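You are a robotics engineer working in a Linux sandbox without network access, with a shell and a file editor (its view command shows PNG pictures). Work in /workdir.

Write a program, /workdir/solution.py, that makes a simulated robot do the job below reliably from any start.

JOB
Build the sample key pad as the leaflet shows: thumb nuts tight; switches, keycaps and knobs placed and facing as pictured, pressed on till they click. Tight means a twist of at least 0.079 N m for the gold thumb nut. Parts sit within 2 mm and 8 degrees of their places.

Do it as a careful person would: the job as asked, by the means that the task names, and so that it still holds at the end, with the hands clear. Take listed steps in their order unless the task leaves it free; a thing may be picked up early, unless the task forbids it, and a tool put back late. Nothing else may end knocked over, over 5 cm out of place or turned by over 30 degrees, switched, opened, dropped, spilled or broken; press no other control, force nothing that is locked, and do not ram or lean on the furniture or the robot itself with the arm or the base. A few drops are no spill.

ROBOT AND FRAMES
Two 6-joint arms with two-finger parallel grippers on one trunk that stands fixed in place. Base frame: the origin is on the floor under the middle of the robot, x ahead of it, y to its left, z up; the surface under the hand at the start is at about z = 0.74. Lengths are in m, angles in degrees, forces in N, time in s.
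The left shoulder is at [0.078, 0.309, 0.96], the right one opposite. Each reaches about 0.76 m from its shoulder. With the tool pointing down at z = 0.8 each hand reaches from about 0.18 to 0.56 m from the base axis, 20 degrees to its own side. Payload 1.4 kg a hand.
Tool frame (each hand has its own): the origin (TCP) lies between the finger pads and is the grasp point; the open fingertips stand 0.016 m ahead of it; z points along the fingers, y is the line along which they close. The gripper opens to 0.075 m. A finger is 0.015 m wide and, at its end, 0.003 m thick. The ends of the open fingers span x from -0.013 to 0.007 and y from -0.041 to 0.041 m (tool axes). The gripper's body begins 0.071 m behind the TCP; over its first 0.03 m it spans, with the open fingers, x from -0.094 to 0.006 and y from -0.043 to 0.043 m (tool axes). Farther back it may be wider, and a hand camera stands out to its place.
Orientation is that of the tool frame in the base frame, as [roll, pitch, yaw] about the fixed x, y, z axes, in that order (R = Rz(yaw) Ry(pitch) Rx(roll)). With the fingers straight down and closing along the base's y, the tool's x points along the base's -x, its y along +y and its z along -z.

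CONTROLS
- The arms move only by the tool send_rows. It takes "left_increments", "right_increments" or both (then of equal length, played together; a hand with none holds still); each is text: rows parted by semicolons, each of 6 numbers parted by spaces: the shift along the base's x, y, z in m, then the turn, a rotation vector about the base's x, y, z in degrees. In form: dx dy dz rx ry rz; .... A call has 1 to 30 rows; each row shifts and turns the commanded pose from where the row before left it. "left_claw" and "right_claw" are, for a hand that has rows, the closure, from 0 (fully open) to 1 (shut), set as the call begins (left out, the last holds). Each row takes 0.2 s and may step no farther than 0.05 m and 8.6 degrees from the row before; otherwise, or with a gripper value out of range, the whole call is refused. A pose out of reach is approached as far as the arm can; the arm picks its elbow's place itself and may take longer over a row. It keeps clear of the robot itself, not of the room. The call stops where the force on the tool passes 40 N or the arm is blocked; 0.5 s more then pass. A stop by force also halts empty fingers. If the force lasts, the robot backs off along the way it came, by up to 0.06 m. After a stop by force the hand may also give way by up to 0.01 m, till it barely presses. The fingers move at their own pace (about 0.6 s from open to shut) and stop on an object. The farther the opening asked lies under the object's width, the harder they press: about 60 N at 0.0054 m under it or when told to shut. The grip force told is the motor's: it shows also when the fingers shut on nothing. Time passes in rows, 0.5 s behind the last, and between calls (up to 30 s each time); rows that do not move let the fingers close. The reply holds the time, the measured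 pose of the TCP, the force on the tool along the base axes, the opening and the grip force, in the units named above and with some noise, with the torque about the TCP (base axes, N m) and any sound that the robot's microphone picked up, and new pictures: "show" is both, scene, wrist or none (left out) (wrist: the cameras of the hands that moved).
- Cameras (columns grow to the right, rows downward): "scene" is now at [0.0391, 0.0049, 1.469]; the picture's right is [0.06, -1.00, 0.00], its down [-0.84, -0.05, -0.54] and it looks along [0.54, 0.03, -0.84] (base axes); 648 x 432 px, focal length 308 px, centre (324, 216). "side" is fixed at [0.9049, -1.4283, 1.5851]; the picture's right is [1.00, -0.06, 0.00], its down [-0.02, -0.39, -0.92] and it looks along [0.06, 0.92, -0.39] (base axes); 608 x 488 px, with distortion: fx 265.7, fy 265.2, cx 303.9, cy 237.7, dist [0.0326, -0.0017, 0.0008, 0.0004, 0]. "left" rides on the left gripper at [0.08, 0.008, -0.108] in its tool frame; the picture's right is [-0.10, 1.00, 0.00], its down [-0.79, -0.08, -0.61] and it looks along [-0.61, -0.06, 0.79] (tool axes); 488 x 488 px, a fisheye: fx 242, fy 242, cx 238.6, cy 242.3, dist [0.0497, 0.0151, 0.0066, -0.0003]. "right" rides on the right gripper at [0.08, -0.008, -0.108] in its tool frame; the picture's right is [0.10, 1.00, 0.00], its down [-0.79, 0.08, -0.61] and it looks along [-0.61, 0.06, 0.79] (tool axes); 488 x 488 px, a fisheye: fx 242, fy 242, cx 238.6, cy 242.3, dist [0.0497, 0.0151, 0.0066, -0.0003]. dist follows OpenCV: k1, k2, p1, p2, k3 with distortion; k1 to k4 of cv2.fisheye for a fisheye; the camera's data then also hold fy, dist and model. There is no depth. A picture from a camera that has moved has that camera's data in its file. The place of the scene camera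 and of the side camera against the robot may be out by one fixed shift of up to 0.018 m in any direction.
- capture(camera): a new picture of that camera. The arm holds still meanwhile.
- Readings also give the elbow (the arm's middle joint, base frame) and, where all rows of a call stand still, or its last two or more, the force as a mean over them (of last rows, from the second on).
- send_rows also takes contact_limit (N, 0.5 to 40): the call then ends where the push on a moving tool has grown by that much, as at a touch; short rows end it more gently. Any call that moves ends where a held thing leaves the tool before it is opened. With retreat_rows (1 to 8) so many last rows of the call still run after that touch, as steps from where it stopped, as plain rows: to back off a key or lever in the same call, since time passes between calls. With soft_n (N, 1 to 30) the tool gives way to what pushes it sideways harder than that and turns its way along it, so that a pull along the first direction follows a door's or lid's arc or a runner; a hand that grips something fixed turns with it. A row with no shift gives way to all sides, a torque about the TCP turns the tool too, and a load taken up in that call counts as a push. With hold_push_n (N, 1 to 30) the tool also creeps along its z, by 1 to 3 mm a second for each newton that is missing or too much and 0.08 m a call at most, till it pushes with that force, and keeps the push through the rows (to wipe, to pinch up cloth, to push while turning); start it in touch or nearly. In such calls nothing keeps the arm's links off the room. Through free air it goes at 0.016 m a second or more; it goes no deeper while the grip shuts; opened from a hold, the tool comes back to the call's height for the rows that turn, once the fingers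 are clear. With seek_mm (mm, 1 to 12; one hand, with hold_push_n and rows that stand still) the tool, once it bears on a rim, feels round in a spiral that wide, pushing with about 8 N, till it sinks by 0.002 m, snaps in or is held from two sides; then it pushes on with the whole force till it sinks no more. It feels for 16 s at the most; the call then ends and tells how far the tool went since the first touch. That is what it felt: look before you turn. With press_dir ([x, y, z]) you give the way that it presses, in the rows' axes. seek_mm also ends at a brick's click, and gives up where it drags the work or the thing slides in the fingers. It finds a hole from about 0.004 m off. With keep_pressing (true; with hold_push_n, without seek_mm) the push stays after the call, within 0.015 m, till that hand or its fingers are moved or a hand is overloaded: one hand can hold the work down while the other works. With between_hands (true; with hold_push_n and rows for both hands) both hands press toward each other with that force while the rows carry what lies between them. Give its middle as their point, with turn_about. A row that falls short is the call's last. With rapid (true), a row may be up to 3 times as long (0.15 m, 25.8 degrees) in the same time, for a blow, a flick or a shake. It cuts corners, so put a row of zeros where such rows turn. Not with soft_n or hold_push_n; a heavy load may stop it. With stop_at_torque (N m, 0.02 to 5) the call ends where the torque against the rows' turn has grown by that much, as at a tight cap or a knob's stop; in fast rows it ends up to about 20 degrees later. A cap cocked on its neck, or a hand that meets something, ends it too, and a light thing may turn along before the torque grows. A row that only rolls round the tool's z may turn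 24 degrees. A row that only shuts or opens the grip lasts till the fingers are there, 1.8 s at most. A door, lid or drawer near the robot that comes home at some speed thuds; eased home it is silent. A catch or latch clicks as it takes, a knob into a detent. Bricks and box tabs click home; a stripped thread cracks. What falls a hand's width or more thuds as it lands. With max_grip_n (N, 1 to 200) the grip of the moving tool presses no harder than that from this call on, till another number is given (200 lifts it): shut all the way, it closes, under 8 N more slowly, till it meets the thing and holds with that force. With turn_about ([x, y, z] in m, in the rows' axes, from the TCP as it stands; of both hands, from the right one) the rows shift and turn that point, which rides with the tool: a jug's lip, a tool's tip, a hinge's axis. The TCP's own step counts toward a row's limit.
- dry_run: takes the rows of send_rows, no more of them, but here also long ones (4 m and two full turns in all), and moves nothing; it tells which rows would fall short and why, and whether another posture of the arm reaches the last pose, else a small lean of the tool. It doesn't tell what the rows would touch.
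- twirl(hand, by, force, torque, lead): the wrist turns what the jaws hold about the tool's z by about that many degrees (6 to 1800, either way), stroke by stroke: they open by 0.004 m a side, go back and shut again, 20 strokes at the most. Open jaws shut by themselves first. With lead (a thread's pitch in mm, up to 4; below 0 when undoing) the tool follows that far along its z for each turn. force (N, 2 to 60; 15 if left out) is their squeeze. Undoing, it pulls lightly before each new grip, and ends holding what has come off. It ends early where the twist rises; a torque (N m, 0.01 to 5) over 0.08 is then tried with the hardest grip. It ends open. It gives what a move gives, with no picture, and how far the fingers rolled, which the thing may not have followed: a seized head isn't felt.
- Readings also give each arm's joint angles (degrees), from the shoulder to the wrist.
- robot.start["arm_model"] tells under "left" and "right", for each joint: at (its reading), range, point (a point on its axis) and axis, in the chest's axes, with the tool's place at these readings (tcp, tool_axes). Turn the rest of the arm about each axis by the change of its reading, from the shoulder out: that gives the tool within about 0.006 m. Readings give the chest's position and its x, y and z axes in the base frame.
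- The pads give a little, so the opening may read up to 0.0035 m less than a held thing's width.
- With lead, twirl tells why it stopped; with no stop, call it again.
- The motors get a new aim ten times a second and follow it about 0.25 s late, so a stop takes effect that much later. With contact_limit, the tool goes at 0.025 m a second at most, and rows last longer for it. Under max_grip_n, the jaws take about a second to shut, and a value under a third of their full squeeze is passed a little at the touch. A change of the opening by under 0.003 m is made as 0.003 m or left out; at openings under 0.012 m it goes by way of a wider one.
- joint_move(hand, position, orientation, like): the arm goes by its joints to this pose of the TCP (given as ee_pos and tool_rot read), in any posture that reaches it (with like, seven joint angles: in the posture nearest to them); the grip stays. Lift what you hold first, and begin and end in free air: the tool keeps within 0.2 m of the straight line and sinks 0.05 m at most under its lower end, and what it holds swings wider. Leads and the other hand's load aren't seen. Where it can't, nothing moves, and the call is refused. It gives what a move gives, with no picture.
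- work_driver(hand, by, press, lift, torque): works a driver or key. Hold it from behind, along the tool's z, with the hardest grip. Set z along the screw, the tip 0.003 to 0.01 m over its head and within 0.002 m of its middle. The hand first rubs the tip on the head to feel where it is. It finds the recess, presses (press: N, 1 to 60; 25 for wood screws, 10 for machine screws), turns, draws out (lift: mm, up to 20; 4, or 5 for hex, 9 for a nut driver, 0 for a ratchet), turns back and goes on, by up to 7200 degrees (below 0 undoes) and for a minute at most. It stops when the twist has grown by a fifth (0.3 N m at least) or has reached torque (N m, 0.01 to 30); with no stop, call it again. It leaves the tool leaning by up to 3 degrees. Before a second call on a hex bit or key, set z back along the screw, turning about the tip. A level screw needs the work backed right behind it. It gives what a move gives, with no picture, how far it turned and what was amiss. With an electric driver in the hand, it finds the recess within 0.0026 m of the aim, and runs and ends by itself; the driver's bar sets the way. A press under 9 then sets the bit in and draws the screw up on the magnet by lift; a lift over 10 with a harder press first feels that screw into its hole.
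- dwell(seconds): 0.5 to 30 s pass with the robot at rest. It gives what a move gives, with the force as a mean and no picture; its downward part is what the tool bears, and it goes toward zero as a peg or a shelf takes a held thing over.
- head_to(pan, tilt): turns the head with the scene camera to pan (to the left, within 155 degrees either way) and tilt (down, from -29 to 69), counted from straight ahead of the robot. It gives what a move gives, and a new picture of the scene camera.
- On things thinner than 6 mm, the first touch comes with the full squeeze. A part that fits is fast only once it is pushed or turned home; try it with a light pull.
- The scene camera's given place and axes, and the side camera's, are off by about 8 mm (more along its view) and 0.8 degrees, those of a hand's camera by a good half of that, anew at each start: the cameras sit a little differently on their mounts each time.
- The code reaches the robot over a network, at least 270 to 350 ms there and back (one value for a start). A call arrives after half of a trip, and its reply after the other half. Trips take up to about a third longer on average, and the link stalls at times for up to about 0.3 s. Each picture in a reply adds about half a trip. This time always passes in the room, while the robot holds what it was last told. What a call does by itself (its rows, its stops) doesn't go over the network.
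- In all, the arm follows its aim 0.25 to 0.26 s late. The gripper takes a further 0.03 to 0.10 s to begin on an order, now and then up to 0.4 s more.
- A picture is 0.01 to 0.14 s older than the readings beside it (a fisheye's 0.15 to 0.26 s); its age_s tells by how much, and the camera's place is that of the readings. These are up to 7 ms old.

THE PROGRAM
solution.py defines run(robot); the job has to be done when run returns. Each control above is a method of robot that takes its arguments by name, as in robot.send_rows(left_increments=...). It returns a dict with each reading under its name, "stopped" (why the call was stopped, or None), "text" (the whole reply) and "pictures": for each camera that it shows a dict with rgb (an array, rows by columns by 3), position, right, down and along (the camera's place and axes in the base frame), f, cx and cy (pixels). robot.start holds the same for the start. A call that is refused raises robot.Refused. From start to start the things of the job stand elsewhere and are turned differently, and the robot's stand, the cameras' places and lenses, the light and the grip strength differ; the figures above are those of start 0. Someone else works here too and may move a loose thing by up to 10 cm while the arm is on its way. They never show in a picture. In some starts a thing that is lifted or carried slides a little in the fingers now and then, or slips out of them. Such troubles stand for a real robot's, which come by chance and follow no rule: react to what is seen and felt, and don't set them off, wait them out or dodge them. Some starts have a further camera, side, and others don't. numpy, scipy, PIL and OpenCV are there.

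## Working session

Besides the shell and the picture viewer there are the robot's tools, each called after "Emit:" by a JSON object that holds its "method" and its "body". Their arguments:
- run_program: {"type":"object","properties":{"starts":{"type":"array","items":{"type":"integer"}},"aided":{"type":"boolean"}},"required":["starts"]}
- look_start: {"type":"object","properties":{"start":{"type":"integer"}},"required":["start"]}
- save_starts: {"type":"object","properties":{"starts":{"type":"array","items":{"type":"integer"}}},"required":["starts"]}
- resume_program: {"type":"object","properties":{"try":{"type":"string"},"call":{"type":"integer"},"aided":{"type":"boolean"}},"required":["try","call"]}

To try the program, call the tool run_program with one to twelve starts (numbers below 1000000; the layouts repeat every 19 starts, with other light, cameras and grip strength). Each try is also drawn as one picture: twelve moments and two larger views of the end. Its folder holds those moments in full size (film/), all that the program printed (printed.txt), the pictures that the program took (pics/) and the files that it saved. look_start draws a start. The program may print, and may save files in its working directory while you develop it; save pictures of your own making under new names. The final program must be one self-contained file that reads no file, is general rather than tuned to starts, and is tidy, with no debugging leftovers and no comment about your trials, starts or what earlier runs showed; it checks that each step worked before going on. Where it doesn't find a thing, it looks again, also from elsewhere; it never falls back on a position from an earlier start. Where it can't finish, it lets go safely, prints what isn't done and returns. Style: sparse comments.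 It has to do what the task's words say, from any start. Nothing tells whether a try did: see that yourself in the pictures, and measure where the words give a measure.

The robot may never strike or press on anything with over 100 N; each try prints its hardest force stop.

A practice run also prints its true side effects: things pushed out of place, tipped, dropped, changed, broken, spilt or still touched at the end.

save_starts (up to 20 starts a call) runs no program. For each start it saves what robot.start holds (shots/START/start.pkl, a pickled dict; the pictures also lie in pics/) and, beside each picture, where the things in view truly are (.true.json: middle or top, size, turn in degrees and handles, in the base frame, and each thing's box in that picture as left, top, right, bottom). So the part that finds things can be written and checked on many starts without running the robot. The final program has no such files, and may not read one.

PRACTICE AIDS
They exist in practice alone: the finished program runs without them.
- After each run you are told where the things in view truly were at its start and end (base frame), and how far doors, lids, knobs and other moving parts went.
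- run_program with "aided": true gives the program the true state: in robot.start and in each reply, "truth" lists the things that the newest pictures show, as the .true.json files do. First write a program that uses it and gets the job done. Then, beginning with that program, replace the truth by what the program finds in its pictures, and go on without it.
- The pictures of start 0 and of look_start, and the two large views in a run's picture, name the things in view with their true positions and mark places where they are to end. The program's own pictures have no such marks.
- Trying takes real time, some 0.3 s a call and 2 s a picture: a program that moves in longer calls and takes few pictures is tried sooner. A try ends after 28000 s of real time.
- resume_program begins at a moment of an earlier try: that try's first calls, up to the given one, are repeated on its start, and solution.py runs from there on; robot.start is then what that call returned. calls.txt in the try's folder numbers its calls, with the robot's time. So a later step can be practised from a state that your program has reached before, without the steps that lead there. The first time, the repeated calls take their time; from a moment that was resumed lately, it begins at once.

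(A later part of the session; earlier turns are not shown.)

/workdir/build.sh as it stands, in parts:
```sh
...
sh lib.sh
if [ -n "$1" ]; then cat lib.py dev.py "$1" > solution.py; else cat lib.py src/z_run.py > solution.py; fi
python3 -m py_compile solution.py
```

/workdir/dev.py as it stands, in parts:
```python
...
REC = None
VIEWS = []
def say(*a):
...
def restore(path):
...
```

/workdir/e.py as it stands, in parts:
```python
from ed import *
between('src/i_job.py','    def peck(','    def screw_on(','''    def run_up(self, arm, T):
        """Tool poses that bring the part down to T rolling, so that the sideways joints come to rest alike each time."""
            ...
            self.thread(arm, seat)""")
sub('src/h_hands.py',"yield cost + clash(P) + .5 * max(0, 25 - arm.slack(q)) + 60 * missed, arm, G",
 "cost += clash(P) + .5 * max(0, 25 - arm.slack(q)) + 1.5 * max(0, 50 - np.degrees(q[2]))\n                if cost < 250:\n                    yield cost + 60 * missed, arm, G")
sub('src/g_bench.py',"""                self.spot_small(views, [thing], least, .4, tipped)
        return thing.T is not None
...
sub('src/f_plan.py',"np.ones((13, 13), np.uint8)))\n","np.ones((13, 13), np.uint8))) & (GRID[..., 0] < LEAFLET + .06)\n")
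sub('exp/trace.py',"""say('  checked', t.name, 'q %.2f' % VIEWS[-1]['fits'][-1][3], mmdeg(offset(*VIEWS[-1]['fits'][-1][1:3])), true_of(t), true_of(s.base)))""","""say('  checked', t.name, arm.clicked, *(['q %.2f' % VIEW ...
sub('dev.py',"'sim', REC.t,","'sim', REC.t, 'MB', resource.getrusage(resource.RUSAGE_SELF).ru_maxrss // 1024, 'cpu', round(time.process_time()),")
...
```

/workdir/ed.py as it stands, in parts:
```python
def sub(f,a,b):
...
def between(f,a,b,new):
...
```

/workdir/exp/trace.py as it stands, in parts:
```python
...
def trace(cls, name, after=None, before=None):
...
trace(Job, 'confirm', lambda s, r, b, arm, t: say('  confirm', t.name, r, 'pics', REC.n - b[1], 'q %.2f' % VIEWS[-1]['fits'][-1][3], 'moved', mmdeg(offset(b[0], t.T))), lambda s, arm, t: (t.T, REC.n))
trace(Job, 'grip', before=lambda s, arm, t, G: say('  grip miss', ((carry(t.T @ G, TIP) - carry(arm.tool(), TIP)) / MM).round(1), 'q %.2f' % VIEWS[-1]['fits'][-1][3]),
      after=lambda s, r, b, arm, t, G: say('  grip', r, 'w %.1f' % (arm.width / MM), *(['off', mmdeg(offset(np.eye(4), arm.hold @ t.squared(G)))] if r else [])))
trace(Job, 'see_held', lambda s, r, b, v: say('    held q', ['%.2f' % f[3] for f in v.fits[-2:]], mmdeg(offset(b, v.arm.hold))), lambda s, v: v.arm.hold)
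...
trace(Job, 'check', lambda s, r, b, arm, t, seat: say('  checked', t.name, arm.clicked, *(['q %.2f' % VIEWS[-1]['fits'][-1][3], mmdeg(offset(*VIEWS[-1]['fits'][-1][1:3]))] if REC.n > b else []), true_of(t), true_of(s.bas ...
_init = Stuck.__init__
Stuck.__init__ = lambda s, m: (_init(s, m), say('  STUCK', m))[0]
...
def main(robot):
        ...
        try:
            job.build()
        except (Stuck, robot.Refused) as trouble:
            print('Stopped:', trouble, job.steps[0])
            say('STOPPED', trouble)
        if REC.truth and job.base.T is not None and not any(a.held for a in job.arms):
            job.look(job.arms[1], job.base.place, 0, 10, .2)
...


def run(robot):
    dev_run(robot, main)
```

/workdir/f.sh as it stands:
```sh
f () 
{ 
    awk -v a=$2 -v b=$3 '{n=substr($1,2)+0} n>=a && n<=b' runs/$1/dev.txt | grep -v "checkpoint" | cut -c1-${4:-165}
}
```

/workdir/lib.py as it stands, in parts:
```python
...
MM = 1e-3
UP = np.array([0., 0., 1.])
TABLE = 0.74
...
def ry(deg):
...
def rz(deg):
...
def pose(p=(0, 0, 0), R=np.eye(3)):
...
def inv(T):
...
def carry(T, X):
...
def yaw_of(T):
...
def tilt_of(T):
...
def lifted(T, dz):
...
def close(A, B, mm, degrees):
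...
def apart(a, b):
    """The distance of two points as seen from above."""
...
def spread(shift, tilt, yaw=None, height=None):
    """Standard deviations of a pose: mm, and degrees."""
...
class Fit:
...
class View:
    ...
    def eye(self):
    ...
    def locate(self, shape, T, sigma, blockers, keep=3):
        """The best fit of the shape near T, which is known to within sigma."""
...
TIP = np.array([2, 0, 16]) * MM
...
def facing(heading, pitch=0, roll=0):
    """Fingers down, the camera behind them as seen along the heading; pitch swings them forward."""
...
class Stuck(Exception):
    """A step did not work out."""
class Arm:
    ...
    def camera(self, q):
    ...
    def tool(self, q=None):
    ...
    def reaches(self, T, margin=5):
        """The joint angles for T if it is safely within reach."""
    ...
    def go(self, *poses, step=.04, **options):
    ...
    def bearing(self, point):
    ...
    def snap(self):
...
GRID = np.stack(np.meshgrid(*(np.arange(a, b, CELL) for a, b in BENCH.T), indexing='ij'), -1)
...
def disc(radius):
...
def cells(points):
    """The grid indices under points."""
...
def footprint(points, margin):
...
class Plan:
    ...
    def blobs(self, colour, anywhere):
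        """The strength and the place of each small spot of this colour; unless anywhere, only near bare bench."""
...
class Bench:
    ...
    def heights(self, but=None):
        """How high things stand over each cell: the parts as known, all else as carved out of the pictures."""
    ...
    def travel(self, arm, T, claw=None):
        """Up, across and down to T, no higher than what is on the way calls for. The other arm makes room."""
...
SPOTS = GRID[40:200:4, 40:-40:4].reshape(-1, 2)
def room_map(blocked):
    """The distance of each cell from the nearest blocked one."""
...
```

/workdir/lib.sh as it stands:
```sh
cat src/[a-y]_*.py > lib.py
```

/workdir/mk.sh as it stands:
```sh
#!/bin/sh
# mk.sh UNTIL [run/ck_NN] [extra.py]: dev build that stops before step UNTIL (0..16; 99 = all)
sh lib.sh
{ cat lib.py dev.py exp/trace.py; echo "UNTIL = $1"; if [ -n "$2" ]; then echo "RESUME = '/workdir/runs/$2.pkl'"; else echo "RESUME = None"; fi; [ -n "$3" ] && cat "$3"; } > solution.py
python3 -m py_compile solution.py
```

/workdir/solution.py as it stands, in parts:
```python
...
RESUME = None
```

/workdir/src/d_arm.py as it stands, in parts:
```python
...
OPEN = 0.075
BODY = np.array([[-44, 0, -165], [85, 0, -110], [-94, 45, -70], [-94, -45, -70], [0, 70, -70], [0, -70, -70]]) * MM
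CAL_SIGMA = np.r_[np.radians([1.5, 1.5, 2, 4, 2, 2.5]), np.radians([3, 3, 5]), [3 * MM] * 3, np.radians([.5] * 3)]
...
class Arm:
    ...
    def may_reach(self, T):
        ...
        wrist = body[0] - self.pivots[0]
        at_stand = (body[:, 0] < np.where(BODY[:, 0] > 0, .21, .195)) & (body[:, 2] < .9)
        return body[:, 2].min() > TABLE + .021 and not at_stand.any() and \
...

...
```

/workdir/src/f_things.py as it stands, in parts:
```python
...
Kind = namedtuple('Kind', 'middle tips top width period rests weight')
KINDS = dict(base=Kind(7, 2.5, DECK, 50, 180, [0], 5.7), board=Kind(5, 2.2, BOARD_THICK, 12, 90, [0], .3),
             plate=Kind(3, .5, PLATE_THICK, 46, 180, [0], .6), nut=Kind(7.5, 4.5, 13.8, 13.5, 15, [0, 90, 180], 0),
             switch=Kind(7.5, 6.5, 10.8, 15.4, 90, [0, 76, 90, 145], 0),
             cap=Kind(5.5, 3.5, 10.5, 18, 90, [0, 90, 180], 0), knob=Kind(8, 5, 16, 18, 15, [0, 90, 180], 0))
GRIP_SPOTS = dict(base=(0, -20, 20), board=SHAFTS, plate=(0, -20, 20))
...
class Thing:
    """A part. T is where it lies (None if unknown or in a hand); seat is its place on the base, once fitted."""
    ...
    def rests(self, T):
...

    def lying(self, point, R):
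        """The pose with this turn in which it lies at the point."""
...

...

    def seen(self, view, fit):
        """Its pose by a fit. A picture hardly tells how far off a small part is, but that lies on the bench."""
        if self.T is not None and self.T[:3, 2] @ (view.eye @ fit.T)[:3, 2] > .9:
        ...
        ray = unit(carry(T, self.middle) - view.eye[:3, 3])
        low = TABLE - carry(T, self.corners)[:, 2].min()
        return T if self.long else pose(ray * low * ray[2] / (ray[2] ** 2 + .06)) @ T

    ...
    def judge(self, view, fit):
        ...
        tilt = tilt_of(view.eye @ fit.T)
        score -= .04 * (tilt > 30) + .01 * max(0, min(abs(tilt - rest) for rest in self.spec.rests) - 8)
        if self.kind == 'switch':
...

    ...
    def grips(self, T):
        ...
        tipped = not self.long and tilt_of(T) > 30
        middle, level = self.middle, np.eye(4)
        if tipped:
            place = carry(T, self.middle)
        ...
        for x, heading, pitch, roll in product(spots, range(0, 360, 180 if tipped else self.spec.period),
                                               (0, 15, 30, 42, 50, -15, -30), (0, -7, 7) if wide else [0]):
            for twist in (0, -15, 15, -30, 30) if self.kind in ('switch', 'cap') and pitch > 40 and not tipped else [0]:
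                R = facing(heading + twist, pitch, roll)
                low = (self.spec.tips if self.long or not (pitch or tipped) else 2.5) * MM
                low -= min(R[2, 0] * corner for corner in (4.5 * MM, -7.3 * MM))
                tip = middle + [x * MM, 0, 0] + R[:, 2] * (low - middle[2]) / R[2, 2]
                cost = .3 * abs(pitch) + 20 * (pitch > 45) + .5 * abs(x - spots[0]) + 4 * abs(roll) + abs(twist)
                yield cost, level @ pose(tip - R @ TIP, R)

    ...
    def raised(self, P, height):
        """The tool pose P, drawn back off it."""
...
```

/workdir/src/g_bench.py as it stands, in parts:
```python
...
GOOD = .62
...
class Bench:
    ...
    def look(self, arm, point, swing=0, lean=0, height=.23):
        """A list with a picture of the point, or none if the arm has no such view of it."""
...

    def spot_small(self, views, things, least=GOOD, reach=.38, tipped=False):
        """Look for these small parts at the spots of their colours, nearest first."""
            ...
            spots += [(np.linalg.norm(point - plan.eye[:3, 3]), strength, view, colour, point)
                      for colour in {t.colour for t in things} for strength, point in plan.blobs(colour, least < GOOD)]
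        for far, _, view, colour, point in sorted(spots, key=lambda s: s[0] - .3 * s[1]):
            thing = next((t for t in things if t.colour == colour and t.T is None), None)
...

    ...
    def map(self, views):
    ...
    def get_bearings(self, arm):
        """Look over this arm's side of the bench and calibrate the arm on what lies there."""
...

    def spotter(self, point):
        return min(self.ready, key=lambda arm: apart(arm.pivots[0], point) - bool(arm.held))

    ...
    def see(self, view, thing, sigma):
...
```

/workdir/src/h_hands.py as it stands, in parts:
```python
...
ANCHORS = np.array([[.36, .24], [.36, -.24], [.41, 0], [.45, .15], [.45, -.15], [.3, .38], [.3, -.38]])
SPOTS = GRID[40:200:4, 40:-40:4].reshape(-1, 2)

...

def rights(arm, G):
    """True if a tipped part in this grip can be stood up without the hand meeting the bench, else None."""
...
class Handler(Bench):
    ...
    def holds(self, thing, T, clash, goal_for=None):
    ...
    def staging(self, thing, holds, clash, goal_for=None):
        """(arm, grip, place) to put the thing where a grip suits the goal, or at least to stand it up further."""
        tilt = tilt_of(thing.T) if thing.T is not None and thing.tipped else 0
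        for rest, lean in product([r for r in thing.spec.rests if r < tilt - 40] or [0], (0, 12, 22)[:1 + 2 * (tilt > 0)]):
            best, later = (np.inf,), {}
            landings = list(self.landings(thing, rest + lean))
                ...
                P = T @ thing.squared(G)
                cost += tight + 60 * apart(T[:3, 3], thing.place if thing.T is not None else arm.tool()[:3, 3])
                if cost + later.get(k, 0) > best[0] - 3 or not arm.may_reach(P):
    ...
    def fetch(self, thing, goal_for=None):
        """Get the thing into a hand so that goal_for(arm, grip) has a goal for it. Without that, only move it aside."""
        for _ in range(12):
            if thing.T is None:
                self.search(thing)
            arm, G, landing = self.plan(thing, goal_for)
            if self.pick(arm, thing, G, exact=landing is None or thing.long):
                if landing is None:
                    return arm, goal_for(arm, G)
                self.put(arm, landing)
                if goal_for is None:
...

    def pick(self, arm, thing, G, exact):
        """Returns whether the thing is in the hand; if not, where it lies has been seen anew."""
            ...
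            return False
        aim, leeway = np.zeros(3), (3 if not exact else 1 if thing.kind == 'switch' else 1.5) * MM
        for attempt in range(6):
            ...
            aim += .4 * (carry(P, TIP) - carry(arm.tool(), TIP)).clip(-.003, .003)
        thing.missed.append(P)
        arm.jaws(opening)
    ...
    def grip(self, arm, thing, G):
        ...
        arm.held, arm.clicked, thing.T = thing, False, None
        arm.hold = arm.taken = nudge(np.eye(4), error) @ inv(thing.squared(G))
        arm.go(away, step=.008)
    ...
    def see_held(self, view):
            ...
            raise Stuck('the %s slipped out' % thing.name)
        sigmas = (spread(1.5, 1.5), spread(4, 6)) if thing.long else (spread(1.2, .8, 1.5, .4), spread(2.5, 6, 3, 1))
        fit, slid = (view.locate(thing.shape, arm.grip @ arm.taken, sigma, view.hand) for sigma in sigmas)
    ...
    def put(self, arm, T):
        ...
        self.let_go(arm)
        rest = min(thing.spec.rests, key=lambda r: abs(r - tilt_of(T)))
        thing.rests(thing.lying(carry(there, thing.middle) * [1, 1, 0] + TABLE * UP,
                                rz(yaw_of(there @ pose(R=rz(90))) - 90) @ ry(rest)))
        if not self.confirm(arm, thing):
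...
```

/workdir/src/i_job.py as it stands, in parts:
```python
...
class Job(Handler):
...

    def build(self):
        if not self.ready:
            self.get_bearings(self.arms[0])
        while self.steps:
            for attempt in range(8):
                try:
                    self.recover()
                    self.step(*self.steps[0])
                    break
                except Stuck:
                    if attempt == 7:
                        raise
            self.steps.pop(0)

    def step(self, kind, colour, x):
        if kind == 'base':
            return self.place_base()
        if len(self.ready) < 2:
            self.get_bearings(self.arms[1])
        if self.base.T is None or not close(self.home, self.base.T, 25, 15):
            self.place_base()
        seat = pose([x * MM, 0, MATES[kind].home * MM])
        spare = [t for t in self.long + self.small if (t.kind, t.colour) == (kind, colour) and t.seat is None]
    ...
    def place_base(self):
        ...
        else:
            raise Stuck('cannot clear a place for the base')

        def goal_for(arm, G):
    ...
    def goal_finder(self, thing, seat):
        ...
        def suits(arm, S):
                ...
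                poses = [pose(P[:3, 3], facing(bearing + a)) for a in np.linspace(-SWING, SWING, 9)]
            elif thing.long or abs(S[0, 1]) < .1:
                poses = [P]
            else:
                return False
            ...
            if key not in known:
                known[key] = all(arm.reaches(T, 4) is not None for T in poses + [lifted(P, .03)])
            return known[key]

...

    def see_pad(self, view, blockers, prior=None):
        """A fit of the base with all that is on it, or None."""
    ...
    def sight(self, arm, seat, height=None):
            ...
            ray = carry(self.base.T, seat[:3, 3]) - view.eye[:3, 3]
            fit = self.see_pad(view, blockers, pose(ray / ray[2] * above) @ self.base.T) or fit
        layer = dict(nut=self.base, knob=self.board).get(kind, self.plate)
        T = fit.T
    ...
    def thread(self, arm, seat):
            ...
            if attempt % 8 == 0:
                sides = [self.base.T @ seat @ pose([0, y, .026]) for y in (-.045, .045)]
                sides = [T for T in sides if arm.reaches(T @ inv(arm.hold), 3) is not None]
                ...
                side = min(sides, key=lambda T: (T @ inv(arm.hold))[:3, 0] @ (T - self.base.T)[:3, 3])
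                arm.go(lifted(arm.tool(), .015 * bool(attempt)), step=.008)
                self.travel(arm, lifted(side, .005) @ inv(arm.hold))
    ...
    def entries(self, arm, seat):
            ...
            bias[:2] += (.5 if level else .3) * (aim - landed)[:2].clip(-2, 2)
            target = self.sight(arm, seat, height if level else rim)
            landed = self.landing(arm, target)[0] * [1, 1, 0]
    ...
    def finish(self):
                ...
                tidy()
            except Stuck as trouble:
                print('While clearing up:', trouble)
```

```bash
cd /workdir; export OMP_NUM_THREADS=1 OPENBLAS_NUM_THREADS=1; cat ed.py; cp -r src src_043; cat > /tmp/e1.py <<'EOF'
from ed import *
F='src/f_things.py'
sub(F,"nut=Kind(7.5, 4.5, 13.8,","nut=Kind(7.5, .8, 13.8,")
sub(F,"switch=Kind(7.5, 6.5, 10.8,","switch=Kind(7.5, 5.5, 10.8,")
sub(F,"cap=Kind(5.5, 3.5, 10.5, 18, 90, [0, 90, 180], 0), knob=Kind(8, 5, 16,","cap=Kind(5.5, .8, 10.5, 18, 90, [0, 90, 180], 0), knob=Kind(8, .8, 16,")
sub(F,'''    def seen(self, view, fit):
        """Its pose by a fit. A picture hardly tells how far off a small part is, but that lies on the bench."""''','''    def seen(self, view, fit, floor=TABLE):
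        """Its pose by a fit. A picture hardly tells how far off a small part is, but that lies on the floor given."""''')
sub(F,"low = TABLE - carry(T, self.corners)[:, 2].min()","low = floor - carry(T, self.corners)[:, 2].min()")
sub(F,"middle, level = self.middle, np.eye(4)\n","middle, level = self.middle if self.long else .0075 * UP, np.eye(4)\n")
sub(F,"else 2.5) * MM","else .8) * MM")
H='src/h_hands.py'
between(H,"        tilt = tilt_of(thing.T) if thing.T is not None and thing.tipped else 0","            best, later = (np.inf,), {}",'''        now = holds[0][1].tool() @ holds[0][1].hold if thing.T is None else thing.T
        tilt = tilt_of(now) if not thing.long and tilt_of(now) > 30 else 0
        stages = list(product([r for r in thing.spec.rests if r < max(tilt - 40, 1)], (0, 12, 22) if tilt else [0]))
        for rest, lean in stages + [(thing.rest(tilt), 0)] * (tilt > 60):
''')
sub(H,"60 * apart(T[:3, 3], thing.place if thing.T is not None else arm.tool()[:3, 3])","60 * apart(T[:3, 3], now[:3, 3])")
sub(H,'''            if self.pick(arm, thing, G, exact=landing is None or thing.long):
                if landing is None:
                    return arm, goal_for(arm, G)
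''','''            goal = goal_for(arm, G) if landing is None else None
            if self.pick(arm, thing, G):
                if landing is None:
                    return arm, goal
''')
sub(H,"def pick(self, arm, thing, G, exact):","def pick(self, arm, thing, G):")
between(H,"        aim, leeway = np.zeros(3)","        thing.missed.append(P)",'''        aim, floor = np.zeros(3), TABLE if thing.long else None
        for attempt in range(6):
            P = thing.T @ G
            sink = 0 if floor else fingertip(P, opening) - TABLE + FEEL
            arm.go(thing.raised(P, .012), pose(aim) @ lifted(P, -sink), step=.004)
            if not floor and fingertip(arm.tool(), opening) < TABLE + FEEL:
                floor = fingertip(arm.tool(), opening)
                thing.T = lifted(thing.T, floor - TABLE)
            view = arm.snap()
            fit = self.see(view, thing, spread(3, .3, 2, .4) if sink else spread(1.5, .3, 2, .7))
            if fit.quality < .3:
                break
            thing.T = thing.seen(view, fit, floor or TABLE)
            miss = carry(thing.T @ G, TIP) - carry(arm.tool(), TIP)
            if floor and np.abs(miss / MM / [2.5, 2.5, 1.4]).max() < 1 + .1 * attempt:
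                if self.grip(arm, thing, G):
                    return True
                break
            aim += .4 * (carry(P, TIP) - carry(arm.tool(), TIP)).clip(-.003, .003) * [1, 1, not sink]
''')
sub(H,'''def rights(arm, G):''','''def fingertip(T, width):
    """The height of the lowest corner of the open fingers."""
    return carry(T, list(product((-.0053, .0065), (-width / 2, width / 2), [TIP[2]])))[:, 2].min()


def rights(arm, G):''')
sub(H,"SPOTS = GRID","FEEL = .007  # how far from its believed height the fingertips feel for the bench\nSPOTS = GRID")
between(H,"        sigmas = (spread(1.5, 1.5), spread(4, 6)) if thing.long","            arm.hold = arm.taken =",'''        tilt = 3 if thing.spec.period == 90 else .3  # the fingers hide what would tell the tilt of a round part
        sigmas = (spread(1.5, 1.5), spread(4, 6)) if thing.long else \\
            (spread(1.2, tilt / 4, 1.5, .4), spread(2.5, tilt, 3, 1))
        fit, slid = (view.locate(thing.shape, arm.grip @ arm.taken, sigma, view.hand) for sigma in sigmas)
        if slid.quality > max(fit.quality + .1, .33) and slid.count > .8 * fit.count:
''')
sub(H,'''        rest = min(thing.spec.rests, key=lambda r: abs(r - tilt_of(T)))
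        thing.rests(thing.lying(carry(there, thing.middle) * [1, 1, 0] + TABLE * UP,
                                rz(yaw_of(there @ pose(R=rz(90))) - 90) @ ry(rest)))''','''        thing.rests(thing.lying(carry(there, thing.middle) * [1, 1, 0] + TABLE * UP,
                                rz(yaw_of(there @ pose(R=rz(90))) - 90) @ ry(thing.rest(tilt_of(T)))))''')
sub(F,'''    def lying(self, point, R):''','''    def rest(self, tilt):
        """The tilt at which it comes to lie if let go at this one."""
        return min(self.spec.rests, key=lambda rest: abs(rest - tilt))

    def lying(self, point, R):''')
sub(F,"max(0, min(abs(tilt - rest) for rest in self.spec.rests) - 8)","max(0, abs(tilt - self.rest(tilt)) - 8)")
B='src/g_bench.py'
sub(B,"least=GOOD, reach=.38, tipped=False):","least=GOOD, reach=.38, tipped=False, area=None):")
sub(B,'''                      for colour in {t.colour for t in things} for strength, point in plan.blobs(colour, least < GOOD)]''','''                      for colour in {t.colour for t in things} for strength, point in plan.blobs(colour, least < GOOD)
                      if area is None or area[cells(point)]]''')
sub(B,'''    def spotter(self, point):''','''    def census(self, views, area):
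        """Take note of the small parts that show in the area but were not known to lie there."""
        self.map(views)
        loose = [t for t in self.small if t.seat is None]
        strangers = list({t.name: Thing(t.kind, t.colour) for t in loose}.values())
        for tipped in (False, True):
            self.spot_small(views, strangers, .55, tipped=tipped, area=area)
        for new in strangers:
            if new.T is not None:
                alike = [t for t in loose if t.name == new.name]
                min(alike, key=lambda t: 0 if t.T is None else apart(t.place, new.place)).rests(new.T)

    def spotter(self, point):''')
J='src/i_job.py'
between(J,"    def build(self):","        if self.base.T is None or not close(self.home",'''    def build(self):
        while self.steps:
            for attempt in range(8):
                try:
                    self.recover()
                    for arm in self.arms[len(self.ready):1 if self.home is None and attempt < 3 else 2]:
                        self.get_bearings(arm)
                    self.step(*self.steps[0])
                    break
                except Exception as trouble:
                    self.report(trouble)
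            else:
                return
            self.steps.pop(0)

    def report(self, trouble):
        print('Trouble:', trouble)

    def step(self, kind, colour, x):
        if kind == 'base':
            return self.place_base()
''')
between(J,"        for _ in range(12):\n            site, blockers = self.site()","        else:\n            raise Stuck('cannot clear",'''        views = None
        for _ in range(14):
            site, blockers = self.site()
            self.reserved = footprint(carry(site, self.base.corners), .02)
            if blockers:
                self.fetch(min(blockers, key=lambda t: not t.long))
            elif views is None:
                points = carry(site, [[-.045, 0, 0], [.045, 0, 0]])
                views = [v for p, swing in zip(points, (-40, 40)) for v in self.look(self.spotter(p), p, swing, 0, .21)]
                self.census(views, self.reserved)
            else:
                break
''')
sub(J,'''            elif thing.long or abs(S[0, 1]) < .1:
                poses = [P]
''','''            elif thing.long or abs(S[0, 1]) < .1:
                poses = [P]
''')
sub(J,'''                known[key] = all(arm.reaches(T, 4) is not None for T in poses + [lifted(P, .03)])
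''','''                known[key] = all(arm.reaches(T, 4) is not None for T in poses + [lifted(P, .03)]) and \\
                    (not thing.long or self.beside(arm, P, 4))
''')
sub(J,'''    def see_pad(self''','''    def beside(self, arm, P, margin):
        """Tool poses within reach, raised and to either side of P, from which a long part does not hide the base."""
        poses = [pose(self.base.T[:3, :3] @ [0, y, .026]) @ P for y in (-.045, .045)]
        return [T for T in poses if arm.reaches(T, margin) is not None]

    def see_pad(self''')
between(J,"                sides = [self.base.T @ seat @ pose([0, y, .026])","                arm.go(lifted(arm.tool(), .015 * bool",'''                P = self.base.T @ seat @ inv(arm.hold)
                sides = self.beside(arm, P, 1) or [lifted(P, .026)]
                side = min(sides, key=lambda T: T[:3, 0] @ T[:3, 3]) @ arm.hold
''')
sub(J,'''            fit = self.see_pad(view, blockers, pose(ray / ray[2] * above) @ self.base.T) or fit
''','''            felt = pose(ray / ray[2] * above) @ self.base.T
            fit = self.see_pad(view, blockers, felt) or Fit(inv(view.eye) @ felt)
''')
sub(J,"height if level else rim)","height if level and height < rim + 1.2 else rim)")
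sub(J,'''            except Stuck as trouble:
                print('While clearing up:', trouble)''','''            except Exception as trouble:
                self.report(trouble)''')
open('src/z_run.py','w').write('''

def run(robot):
    job = Job(robot)
    job.build()
    job.finish()
    if job.steps:
        print('Not done:', ', '.join((colour + ' ' if colour else '') + kind for kind, colour, _ in job.steps))
''')
T='exp/trace.py'
between(T,"        try:\n            job.build()","        if REC.truth and job.base.T",'''        job.build()
        if job.steps:
            print('Stopped:', job.steps[0])
            say('STOPPED', job.steps[0])
''')
sub(T,"_init = Stuck.__init__","Job.report = lambda s, e: isinstance(e, Stuck) or say('  ERROR', traceback.format_exc())\ntrace(Job, 'census', lambda s, r, b, *a: say('  census', [(t.name, t.place) for t in s.small if t.T is not b[t]]), lambda s, *a: {t: t.T for t in s.small})\n_init = Stuck.__init__")
sub(T,"'q %.2f' % VIEWS[-1]['fits'][-1][3]),\n      after","'q %.2f' % VIEWS[-1]['fits'][-1][3], 'floor %.1f' % ((carry(t.T, t.corners)[:, 2].min() - TABLE) / MM), 'tip %.1f' % ((fingertip(arm.tool(), t.opening) - TABLE) / MM)),\n      after")
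EOF
python3 /tmp/e1.py; sh lib.sh; sed -n '/def staging/,/def plan/p' src/h_hands.py; sed -n '/def thread/,/def entries/p' src/i_job.py
```

```text
def sub(f,a,b):
    f='/workdir/'+f; s=open(f).read(); assert s.count(a)==1,(f,a,s.count(a)); open(f,'w').write(s.replace(a,b))
def between(f,a,b,new):
    f='/workdir/'+f; s=open(f).read(); assert s.count(a)==1,(f,a,s.count(a)); i=s.index(a); j=s.index(b,i+1) if b else len(s); open(f,'w').write(s[:i]+new+s[j:])
    def staging(self, thing, holds, clash, goal_for=None):
        """(arm, grip, place) to put the thing where a grip suits the goal, or at least to stand it up further."""
        now = holds[0][1].tool() @ holds[0][1].hold if thing.T is None else thing.T
        tilt = tilt_of(now) if not thing.long and tilt_of(now) > 30 else 0
        stages = list(product([r for r in thing.spec.rests if r < max(tilt - 40, 1)], (0, 12, 22) if tilt else [0]))
        for rest, lean in stages + [(thing.rest(tilt), 0)] * (tilt > 60):
            best, later = (np.inf,), {}
            landings = list(self.landings(thing, rest + lean))
            for (cost, arm, G), (k, (tight, T)) in product(holds[:40], enumerate(landings)):
                P = T @ thing.squared(G)
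                cost += tight + 60 * apart(T[:3, 3], now[:3, 3])
                if cost + later.get(k, 0) > best[0] - 3 or not arm.may_reach(P):
                    continue
                cost += clash(P)
                if cost > best[0] - 3 or arm.reaches(P, 8) is None or arm.reaches(lifted(P, .025)) is None:
                    continue
                then = rights if rest else None if tilt else goal_for
                if then and k not in later:
                    there = thing.lying(carry(T, thing.middle) * [1, 1, 0] + TABLE * UP, T[:3, :3] @ ry(-lean))
                    later[k] = min((h[0] for h in islice(self.holds(thing, there, clash, then), 4)), default=np.inf)
                best = min(best, (cost + later.get(k, 0), arm, G, T), key=lambda b: b[0])
            if best[0] < np.inf:
                return best
        return np.inf, None, None, None

    def plan(self, thing, goal_for):
    def thread(self, arm, seat):
        """Lower the board or the plate over both studs."""
        mate = MATES[arm.held.kind]
        rim, hole, bias = mate.rim - mate.home, Hole(mate.play, STUDS[1]), np.zeros(3)
        for attempt in range(16):
            if attempt % 8 == 0:
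                P = self.base.T @ seat @ inv(arm.hold)
                sides = self.beside(arm, P, 1) or [lifted(P, .026)]
                side = min(sides, key=lambda T: T[:3, 0] @ T[:3, 3]) @ arm.hold
                arm.go(lifted(arm.tool(), .015 * bool(attempt)), step=.008)
                self.travel(arm, lifted(side, .005) @ inv(arm.hold))
                arm.go(*self.run_up(arm, side), step=.0035)
                target = self.sight(arm, seat)
                arm.go(target @ pose([0, 0, (rim + 12) * MM]) @ inv(arm.hold), step=.01)
            aim = hole.likeliest()
            landed, height = self.peck(arm, target, aim + bias, rim, 7)
            if height < rim - 2.5:
                arm.go(lifted(arm.tool(), -(min(height, 9) + 8) * MM), step=.004)
                self.see_held(arm.snap())
                if np.abs(carry(inv(target) @ arm.tool() @ arm.hold, np.outer(STUDS, [MM, 0, 0]))[:, 2]).max() < .005:
                    return self.let_go(arm)
            hole.not_at(landed)
            bias += .5 * (aim - landed).clip(-2, 2)
        raise Stuck('the %s does not go over the studs' % arm.held.name)

    def entries(self, arm, seat):
```

```bash
cd /workdir; export OMP_NUM_THREADS=1 OPENBLAS_NUM_THREADS=1; . ./f.sh; for r in 61 73 64; do echo == $r; grep "checkpoint\|plan .* tilt \(4\|5\)[0-9] clash" runs/043_start$r/dev.txt | cut -c1-150 | awk '/checkpoint/{c=$0;next}{print c; print; c=""}' | grep . | head -8; done; ls exp; cat > exp/pitch.py <<'EOF'


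def main(robot):
    job = restore(RESUME)
    job.recover = lambda: None
    room = room_map(cv2.dilate(job.heights(), disc(.002)) > 0)
    arm = job.arms[0]
    best = max(((room[cells(p)], p) for p in SPOTS if .585 < apart(p, arm.pivots[0]) < .61 and p[0] < .62), key=lambda b: min(b[0], min(room[cells(b[1] + (arm.pivots[0, :2] - b[1]) * s)] for s in (.05, .1, .15, .2, .25, .3))))
    p = np.r_[best[1], TABLE]
    say('spot', p, best[0])
    for pitch in (30, 42, 50, 54, 58, 62, 66):
        R = facing(arm.bearing(p), pitch)
        P = pose(p - R @ TIP, R)
        P = lifted(P, TABLE - fingertip(P, .03))
        try:
            if pitch == 30:
                job.travel(arm, lifted(P, .04), .03)
            arm.go(lifted(P, .03), step=.008)
            for depth in (.007, .02):
                arm.go(lifted(P, -depth), step=.004)
                T = arm.tool()
                say('pitch', pitch, 'depth', depth, 'tip %.1f' % ((fingertip(T, .03) - TABLE) / MM), 'cam %.1f' % ((arm.camera(arm.q)[2, 3] - TABLE) / MM), 'lag', np.degrees(arm.command - arm.q), 'F', arm.force, 'q', np.degrees(arm.q).round())
            arm.snap()
            arm.go(lifted(P, .03), step=.008)
        except Stuck as e:
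            say('stuck', e)
EOF
sh mk.sh 99 043_start61/ck_01 exp/pitch.py; grep "checkpoint 01" runs/043_start61/dev.txt
```

```text
== 61
[410 909s] checkpoint 11
[410 909s] plan orange cap tilt 0 right at [605. -50. 759.] swing 32 tilt 42 clash 0 via right at [ 488. -193.  759.] swing 75 tilt 42
[414 920s] plan orange cap tilt 0 right at [611. -43. 758.] swing 32 tilt 41 clash 0 via right at [ 488. -193.  759.] swing 75 tilt 42
[425 937s] plan orange cap tilt 0 left at [609. -34. 758.] swing 0 tilt 41 clash 0 via left at [ 480. -179.  759.] swing 18 tilt 42
[429 950s] plan orange cap tilt 0 left at [606. -24. 758.] swing 0 tilt 41 clash 0 via left at [439. 152. 759.] swing 21 tilt 42
[438 964s] plan orange cap tilt 0 right at [608. -32. 758.] swing 32 tilt 41 clash 0 via right at [ 488. -193.  759.] swing 75 tilt 42
[450 986s] plan orange cap tilt 0 right at [619. -42. 759.] swing -10 tilt 41 clash 0 via right at [ 479. -184.  759.] swing -15 tilt 42
[457 998s] plan orange cap tilt 0 right at [613. -42. 758.] swing -24 tilt 41 clash 0 via right at [ 479. -182.  759.] swing -30 tilt 42
== 73
[333 742s] checkpoint 09
[333 742s] plan white cap tilt 0 right at [685. -63. 758.] swing 10 tilt 50 clash 0 via right at [ 477. -163.  758.] swing -3 tilt 50
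[346 769s] plan white cap tilt 0 right at [677. -78. 756.] swing -2 tilt 50 clash 0 via right at [ 476. -160.  758.] swing -18 tilt 50
[349 772s] plan white cap tilt 0 right at [689. -62. 757.] swing -3 tilt 50 clash 0 via right at [ 476. -160.  758.] swing -18 tilt 50
[554 1310s] plan white cap tilt 0 right at [698. -52. 758.] swing -1 tilt 50 clash 0 via right at [ 476. -152.  758.] swing -19 tilt 50
== 64
[174 338s] checkpoint 03
[174 338s] plan gold nut tilt 0 right at [643. -14. 759.] swing 4 tilt 42 clash 0 via right at [442. 148. 759.] swing -19 tilt 42
[186 365s] plan gold nut tilt 0 right at [635. -20. 758.] swing -9 tilt 42 clash 0 via right at [ 481. -154.  759.] swing -4 tilt 42
[190 368s] plan gold nut tilt 0 right at [651.   1. 757.] swing -5 tilt 50 clash 0 via right at [439. 150. 758.] swing -34 tilt 50
[199 382s] plan gold nut tilt 0 right at [649.  -5. 757.] swing 11 tilt 50 clash 0 via right at [ 480. -157.  758.] swing 11 tilt 50
[202 384s] plan gold nut tilt 0 left at [663.   4. 758.] swing 16 tilt 49 clash 0 via left at [439. 154. 758.] swing 6 tilt 50
[216 414s] plan gold nut tilt 0 left at [656.  18. 757.] swing -3 tilt 49 clash 0 via left at [440. 157. 758.] swing -9 tilt 50
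[219 418s] plan gold nut tilt 0 right at [665.  11. 757.] swing -12 tilt 50 clash 0 via right at [439. 150. 758.] swing -34 tilt 50
e1.py
e2.py
h1.py
h2.py
survey.py
tq.py
trace.py
x.py
x1.py
[74 162s] checkpoint 01
```

```bash
cd /workdir; export OMP_NUM_THREADS=1 OPENBLAS_NUM_THREADS=1; ls exp; cat > exp/pitch.py <<'EOF'


def main(robot):
    job = restore(RESUME)
    room = room_map(cv2.dilate(job.heights(), disc(.002)) > 0)
    arm = job.arms[0]
    best = max(((room[cells(p)], p) for p in SPOTS if .585 < apart(p, arm.pivots[0]) < .61 and p[0] < .62), key=lambda b: min(b[0], min(room[cells(b[1] + (arm.pivots[0, :2] - b[1]) * s)] for s in (.05, .1, .15, .2, .25, .3))))
    p = np.r_[best[1], TABLE]
    say('spot', p, best[0])
    for pitch in (30, 42, 50, 54, 58, 62, 66):
        R = facing(arm.bearing(p), pitch)
        P = pose(p - R @ TIP, R)
        P = lifted(P, TABLE - fingertip(P, .03))
        try:
            if pitch == 30:
                job.travel(arm, lifted(P, .04), .03)
            arm.go(lifted(P, .03), step=.008)
            for depth in (.007, .02):
                arm.go(lifted(P, -depth), step=.004)
                T = arm.tool()
                say('pitch', pitch, 'depth', depth, 'tip %.1f' % ((fingertip(T, .03) - TABLE) / MM), 'cam %.1f' % ((arm.camera(arm.q)[2, 3] - TABLE) / MM), 'lag', np.degrees(arm.command - arm.q), 'F', arm.force, 'q', np.degrees(arm.q).round())
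            arm.snap()
            arm.go(lifted(P, .03), step=.008)
        except Stuck as e:
            say('stuck', e)
EOF
sh mk.sh 99 043_start61/ck_01 exp/pitch.py; tail -30 solution.py | head -5
```

```text
e1.py
e2.py
h1.py
h2.py
pitch.py
survey.py
tq.py
trace.py
x.py
x1.py

def run(robot):
    dev_run(robot, main)
UNTIL = 99
RESUME = '/workdir/runs/043_start61/ck_01.pkl'
```

Emit:
{"method": "resume_program", "body": {"try": "043_start61", "call": 74, "aided": true}}

```text
start 61: the program ran to its end; ended at 230 s after 35 calls; force stops 1, the hardest at 41 N; side effects: none; picture: runs/044_start61/film.png
truly, at the start (base frame, m): key pad base middle [0.48, 0.135, 0.755], turned -90.0 degrees; key pad board middle [0.393, 0.345, 0.753], turned 26.0 degrees; switch plate middle [0.53, 0.36, 0.758], turned -90.0 degrees; gold thumb nut middle [0.601, -0.184, 0.747], turned 32.0 degrees; plain silver knob middle [0.6, 0.168, 0.748], turned -76.0 degrees; gold thumb nut middle [0.34, 0.165, 0.747], turned -59.0 degrees; plain silver knob middle [0.488, -0.144, 0.748], turned 105.0 degrees; red key switch middle [0.508, -0.014, 0.748], turned -140.0 degrees; brown key switch middle [0.394, 0.168, 0.748], turned -75.0 degrees; blue key switch middle [0.406, -0.008, 0.752], turned -12.0 degrees; yellow key switch middle [0.533, 0.23, 0.748], turned -142.0 degrees; white back keycap middle [0.34, 0.117, 0.745], turned 156.0 degrees; green play keycap middle [0.363, 0.043, 0.745], turned -159.0 degrees; orange pause keycap middle [0.616, -0.047, 0.745], turned -33.0 degrees; grey skip keycap middle [0.625, -0.146, 0.745], turned 170.0 degrees; corroded grey battery middle [0.56, -0.41, 0.766], turned -90.0 degrees
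truly, at the end (base frame, m): key pad base middle [0.319, -0.014, 0.755], turned -90.0 degrees; key pad board middle [0.393, 0.345, 0.753], turned 26.0 degrees; switch plate middle [0.53, 0.36, 0.758], turned -90.0 degrees; gold thumb nut middle [0.601, -0.184, 0.747], turned 32.0 degrees; plain silver knob middle [0.6, 0.168, 0.748], turned -76.0 degrees; plain silver knob middle [0.488, -0.144, 0.748], turned 105.0 degrees; red key switch middle [0.508, -0.014, 0.748], turned -140.0 degrees; blue key switch middle [0.406, -0.008, 0.752], turned -12.0 degrees; yellow key switch middle [0.533, 0.23, 0.748], turned -142.0 degrees; green play keycap middle [0.413, 0.114, 0.745], turned 0.0 degrees; orange pause keycap middle [0.616, -0.047, 0.745], turned -33.0 degrees; grey skip keycap middle [0.625, -0.146, 0.745], turned 170.0 degrees; battery cover middle [0.445, -0.615, 0.82], turned -90.0 degrees; corroded grey battery middle [0.56, -0.41, 0.766], turned -90.0 degrees; red thumb nut middle [0.445, -0.672, 0.842], turned -90.0 degrees; small backup supply middle [0.445, -0.645, 0.791], turned -90.0 degrees
calls 109 pictures 6 sim 230.3 MB 95 cpu 1 real 43
```

```bash
cd /workdir; cut -c1-220 runs/044_start61/dev.txt
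```

```text
[74 0s] spot [ 0.3  -0.24  0.74] 0.048466213
[77 171s] pitch 30 depth 0.007 tip 3.4 cam 70.5 lag [ 0.02  1.94  0.1  -1.23  0.11 -0.07] F [-0.4  3.   4.8] q [66. 66. 55. 28. 89. -1.]
[78 173s] pitch 30 depth 0.02 tip 2.7 cam 70.6 lag [-0.02  2.88  0.89 -3.71 -0.09 -0.18] F [-1.6  6.6  8.3] q [66. 66. 54. 29. 89. -1.]
[82 180s] pitch 42 depth 0.007 tip 2.9 cam 44.3 lag [ 0.02  1.95  0.5  -2.1  -0.23 -0.02] F [-3.1  5.7  6.5] q [66. 57. 79.  1. 89. -2.]
[83 183s] pitch 42 depth 0.02 tip 2.5 cam 44.0 lag [-0.01  3.7   0.08 -3.79 -0.15  0.06] F [-4.  10.1 12.1] q [66. 57. 79.  1. 89. -2.]
[87 189s] pitch 50 depth 0.007 tip 3.4 cam 25.1 lag [ 0.03  2.24 -0.05 -1.67 -0.24 -0.1 ] F [-1.7  6.8  6.2] q [ 66.  55.  90. -16.  89.  -1.]
[88 192s] pitch 50 depth 0.02 tip 2.5 cam 22.1 lag [-0.04  3.54 -0.47 -2.21 -0.07 -0.12] F [-3.2  9.4  9.3] q [ 66.  55.  89. -17.  89.  -1.]
[92 198s] pitch 54 depth 0.007 tip 3.3 cam 13.4 lag [ 0.01  1.82 -0.33 -0.7   0.12 -0.08] F [-1.7  4.   4.5] q [ 66.  55.  94. -25.  89.  -1.]
[93 200s] pitch 54 depth 0.02 tip 2.5 cam 10.7 lag [ 0.06  3.37 -0.6  -1.21  0.59 -0.11] F [-3.4  8.7 11.2] q [ 66.  55.  94. -26.  88.  -1.]
[97 207s] pitch 58 depth 0.007 tip 6.8 cam 11.5 lag [-0.    3.27 -0.43 -3.84  0.27 -0.08] F [-3.2  6.6 13.3] q [ 66.  54.  98. -30.  89.  -2.]
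[98 210s] pitch 58 depth 0.02 tip 3.3 cam 10.2 lag [ 0.01  5.   -0.1  -6.84 -0.02 -0.1 ] F [-4.   9.2 21.3] q [ 66.  54.  97. -28.  89.  -1.]
[102 217s] pitch 62 depth 0.007 tip 17.0 cam 12.5 lag [-0.01  5.09 -0.46 -5.86 -0.24 -0.11] F [-4.9 10.2 21.2] q [ 66.  53. 101. -36.  89.  -1.]
[103 220s] pitch 62 depth 0.02 tip 13.4 cam 11.3 lag [ 0.01  6.98 -0.27 -8.92 -0.31 -0.13] F [-6.7 14.5 31.4] q [ 66.  53. 100. -34.  89.  -1.]
[107 226s] pitch 66 depth 0.007 tip 22.9 cam 12.9 lag [ 0.03  7.24 -0.57 -9.68 -0.26 -0.09] F [-6.8 16.  31.8] q [ 66.  52. 104. -40.  89.  -2.]
[108 229s]    >> send_rows stopped in row 10 (left hand): the force on the tool passed its limit at 41 N (the readings are from after the stop); the commanded pose is now the measured one
[109 230s]   STUCK the left arm was stopped on its way
[109 230s] stuck the left arm was stopped on its way
```

```bash
cd /workdir; export OMP_NUM_THREADS=1 OPENBLAS_NUM_THREADS=1; cat > /tmp/e2.py <<'EOF'
from ed import *
sub('src/d_arm.py',"[85, 0, -110]","[76, 0, -117]")
sub('src/d_arm.py',"BODY[:, 0] > 0, .21, .195","BODY[:, 0] > 0, .219, .195")
sub('src/f_things.py',"(0, 15, 30, 42, 50, -15, -30)","(0, 15, 30, 42, 49, 53, -15, -30)")
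sub('src/f_things.py',"20 * (pitch > 45)","4 * max(0, pitch - 44)")
EOF
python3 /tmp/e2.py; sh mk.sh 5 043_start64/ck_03
```

```text
(no output)
```

Emit:
{"method": "resume_program", "body": {"try": "043_start64", "call": 174, "aided": true}}

```text
start 64: the program ran to its end; ended at 740 s after 177 calls; force stops 0; side effects: none; picture: runs/045_start64/film.png
truly, at the start (base frame, m): key pad base middle [0.524, 0.117, 0.755], turned -2.0 degrees; key pad board middle [0.339, 0.186, 0.75], turned 95.0 degrees; switch plate middle [0.524, 0.264, 0.758], turned -93.0 degrees; gold thumb nut middle [0.649, -0.028, 0.747], turned 103.0 degrees; plain silver knob middle [0.444, -0.034, 0.748], turned 36.0 degrees; gold thumb nut middle [0.581, -0.228, 0.747], turned -99.0 degrees; plain silver knob middle [0.532, -0.161, 0.748], turned 17.0 degrees; red key switch middle [0.275, 0.034, 0.748], turned -54.0 degrees; brown key switch middle [0.619, 0.056, 0.748], turned -172.0 degrees; blue key switch middle [0.656, -0.254, 0.748], turned 60.0 degrees; yellow key switch middle [0.7, -0.274, 0.748], turned -60.0 degrees; white back keycap middle [0.402, 0.007, 0.745], turned 97.0 degrees; green play keycap middle [0.371, -0.136, 0.745], turned 79.0 degrees; orange pause keycap middle [0.564, 0.014, 0.745], turned 9.0 degrees; grey skip keycap middle [0.546, -0.257, 0.745], turned -66.0 degrees; corroded grey battery middle [0.56, -0.51, 0.766], turned -90.0 degrees
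truly, at the end (base frame, m): key pad base middle [0.326, -0.018, 0.755], turned -92.0 degrees; key pad board middle [0.326, -0.019, 0.766], turned -92.0 degrees; switch plate middle [0.326, -0.017, 0.76], turned -92.0 degrees; gold thumb nut middle [0.329, 0.067, 0.77], turned 135.0 degrees; plain silver knob middle [0.444, -0.034, 0.748], turned 36.0 degrees; gold thumb nut middle [0.324, -0.103, 0.77], turned -109.0 degrees; plain silver knob middle [0.532, -0.161, 0.748], turned 17.0 degrees; red key switch middle [0.275, 0.034, 0.748], turned -54.0 degrees; brown key switch middle [0.619, 0.056, 0.748], turned -172.0 degrees; blue key switch middle [0.656, -0.254, 0.748], turned 60.0 degrees; yellow key switch middle [0.7, -0.274, 0.748], turned -60.0 degrees; white back keycap middle [0.402, 0.007, 0.745], turned 97.0 degrees; green play keycap middle [0.371, -0.136, 0.745], turned 79.0 degrees; orange pause keycap middle [0.564, 0.014, 0.745], turned 9.0 degrees; grey skip keycap middle [0.546, -0.257, 0.745], turned -66.0 degrees
calls 351 pictures 54 sim 739.8 MB 164 cpu 12 real 480
```

```bash
cd /workdir; . ./f.sh; f 045_start64 0 999 150 | grep -v "    pad \|spin\|held q"
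```

```text
[174 0s] === STEP nut gold -85
[174 0s] plan gold nut tilt 0 right at [644. -13. 757.] swing 4 tilt 42 clash 0 via right at [443. 149. 757.] swing -19 tilt 42
[179 354s]   confirm gold nut True pics 2 q 0.68 moved [-3.8 -1.4 -0.4 -0.  -0.   0.6]
[187 366s]   grip miss [ 0.5 -0.9 -1.6] q 0.44 floor -2.4 tip -0.0
[190 370s]   grip True w 12.5 off [ 1.4  0.2  0.6 -0.   0.2 -0. ]
[198 381s]   confirm gold nut True pics 2 q 0.73 moved [ 2.9  0.2  0.3 -0.  -0.1  2.9]
[198 381s]   put gold nut [ 3.8  0.2  0.3 -0.  -0.1  2.8]
[198 381s] plan gold nut tilt 0 left at [454. 152. 757.] swing 23 tilt 0 clash 0 direct
[201 394s]   confirm gold nut True pics 1 q 0.75 moved [-0.4 -0.8 -0.2 -0.1  0.  -1.5]
[203 397s]   grip miss [ 0.2 -0.5  0.8] q 0.49 floor -0.2 tip -0.2
[206 401s]   grip True w 12.5 off [ 0.   0.2 -0.6  0.  -0.   0. ]
[208 405s]   sight  layer [-0.6 -0.2 -0.1] part [-0.3  0.8 18.9  0.4 -0.1  0.7]
[209 409s]   peck aim [ 2.2 -3.9  0. ] landed [ 1.6 -2.5 -0.2] over rim -0.7 Fz 7.1
[210 409s]   sight T layer [ 0.2  0.3 -0.2] part [ 0.7 -2.8  7.6 -0.1  0.7 -0.4]
[211 413s]   peck aim [ 0.2 -0.5  0. ] landed [-0.5  3.6 -0.2] over rim 0.0 Fz 7.8
[212 413s]   sight T layer [ 0.3  0.3 -0.1] part [-0.8  3.8  7.8  0.6  0.1 -0.2]
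[213 417s]   peck aim [ 0.4 -1.5  0. ] landed [-0.3 -0.  -0.1] over rim -2.3 Fz 7.1
[249 525s]   checked gold nut False [([0.328, 0.067, 0.77], 136.0, 0), ([0.581, -0.228, 0.747], -99.0, 0)] [([0.328, -0.018, 0.755], -90.0, 0)]
[249 525s] === STEP nut gold 85
[249 525s]   SEARCH gold nut
[290 582s]   found gold nut [ 0.59 -0.21  0.75] tilt 0 [([0.328, 0.067, 0.77], 136.0, 0), ([0.581, -0.228, 0.747], -99.0, 0)]
[290 582s] plan gold nut tilt 0 right at [ 586. -210.  757.] swing 106 tilt 0 clash 0 direct
[293 592s]   confirm gold nut True pics 1 q 0.65 moved [ 3.4 -0.4 -0.2  0.1 -0.  -2.2]
[303 607s]   grip miss [-0.9 -1.   0.6] q 0.54 floor -2.1 tip -1.9
[306 611s]   grip True w 12.9 off [ 0.4  0.1 -0.3  0.   0.   0. ]
[308 616s]   sight  layer [-0.   0.  -0.1] part [-1.8  0.1 21.5  0.2  0.7  0.2]
[309 620s]   peck aim [ 4.3 -1.2  0. ] landed [ 4.2 -2.2 -0.2] over rim -0.7 Fz 8.7
[310 620s]   sight T layer [-0.2  0.4 -0.1] part [ 4.5 -1.4  7.9 -0.3 -0.3 -0.1]
[311 624s]   peck aim [0.  0.3 0. ] landed [-1.7 -2.1 -0.1] over rim 0.4 Fz 8.5
[312 624s]   sight T layer [-0.2  0.6 -0.1] part [-1.6 -2.3  8.5 -1.   0.1 -0.1]
[313 628s]   peck aim [0.9 1.3 0. ] landed [ 2.5  1.1 -0.2] over rim 1.1 Fz 9.5
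[314 628s]   sight T layer [-0.2  0.6 -0. ] part [ 2.5  1.6  8.5 -0.2 -0.8 -0.2]
[315 632s]   peck aim [-0.1  0.7  0. ] landed [-0.6 -0.5 -0.2] over rim 1.0 Fz 8.4
[316 632s]   sight T layer [-0.2  0.7 -0.1] part [-0.7 -1.2  8.4 -0.8 -0.3 -0.4]
[317 636s]   peck aim [0.3 1.2 0. ] landed [-0.7 -0.1 -0.2] over rim -1.9 Fz 7.5
[351 740s]   checked gold nut False [([0.329, 0.067, 0.77], 135.0, 0), ([0.324, -0.103, 0.77], -109.0, 0)] [([0.326, -0.018, 0.755], -92.0, 0)]
```

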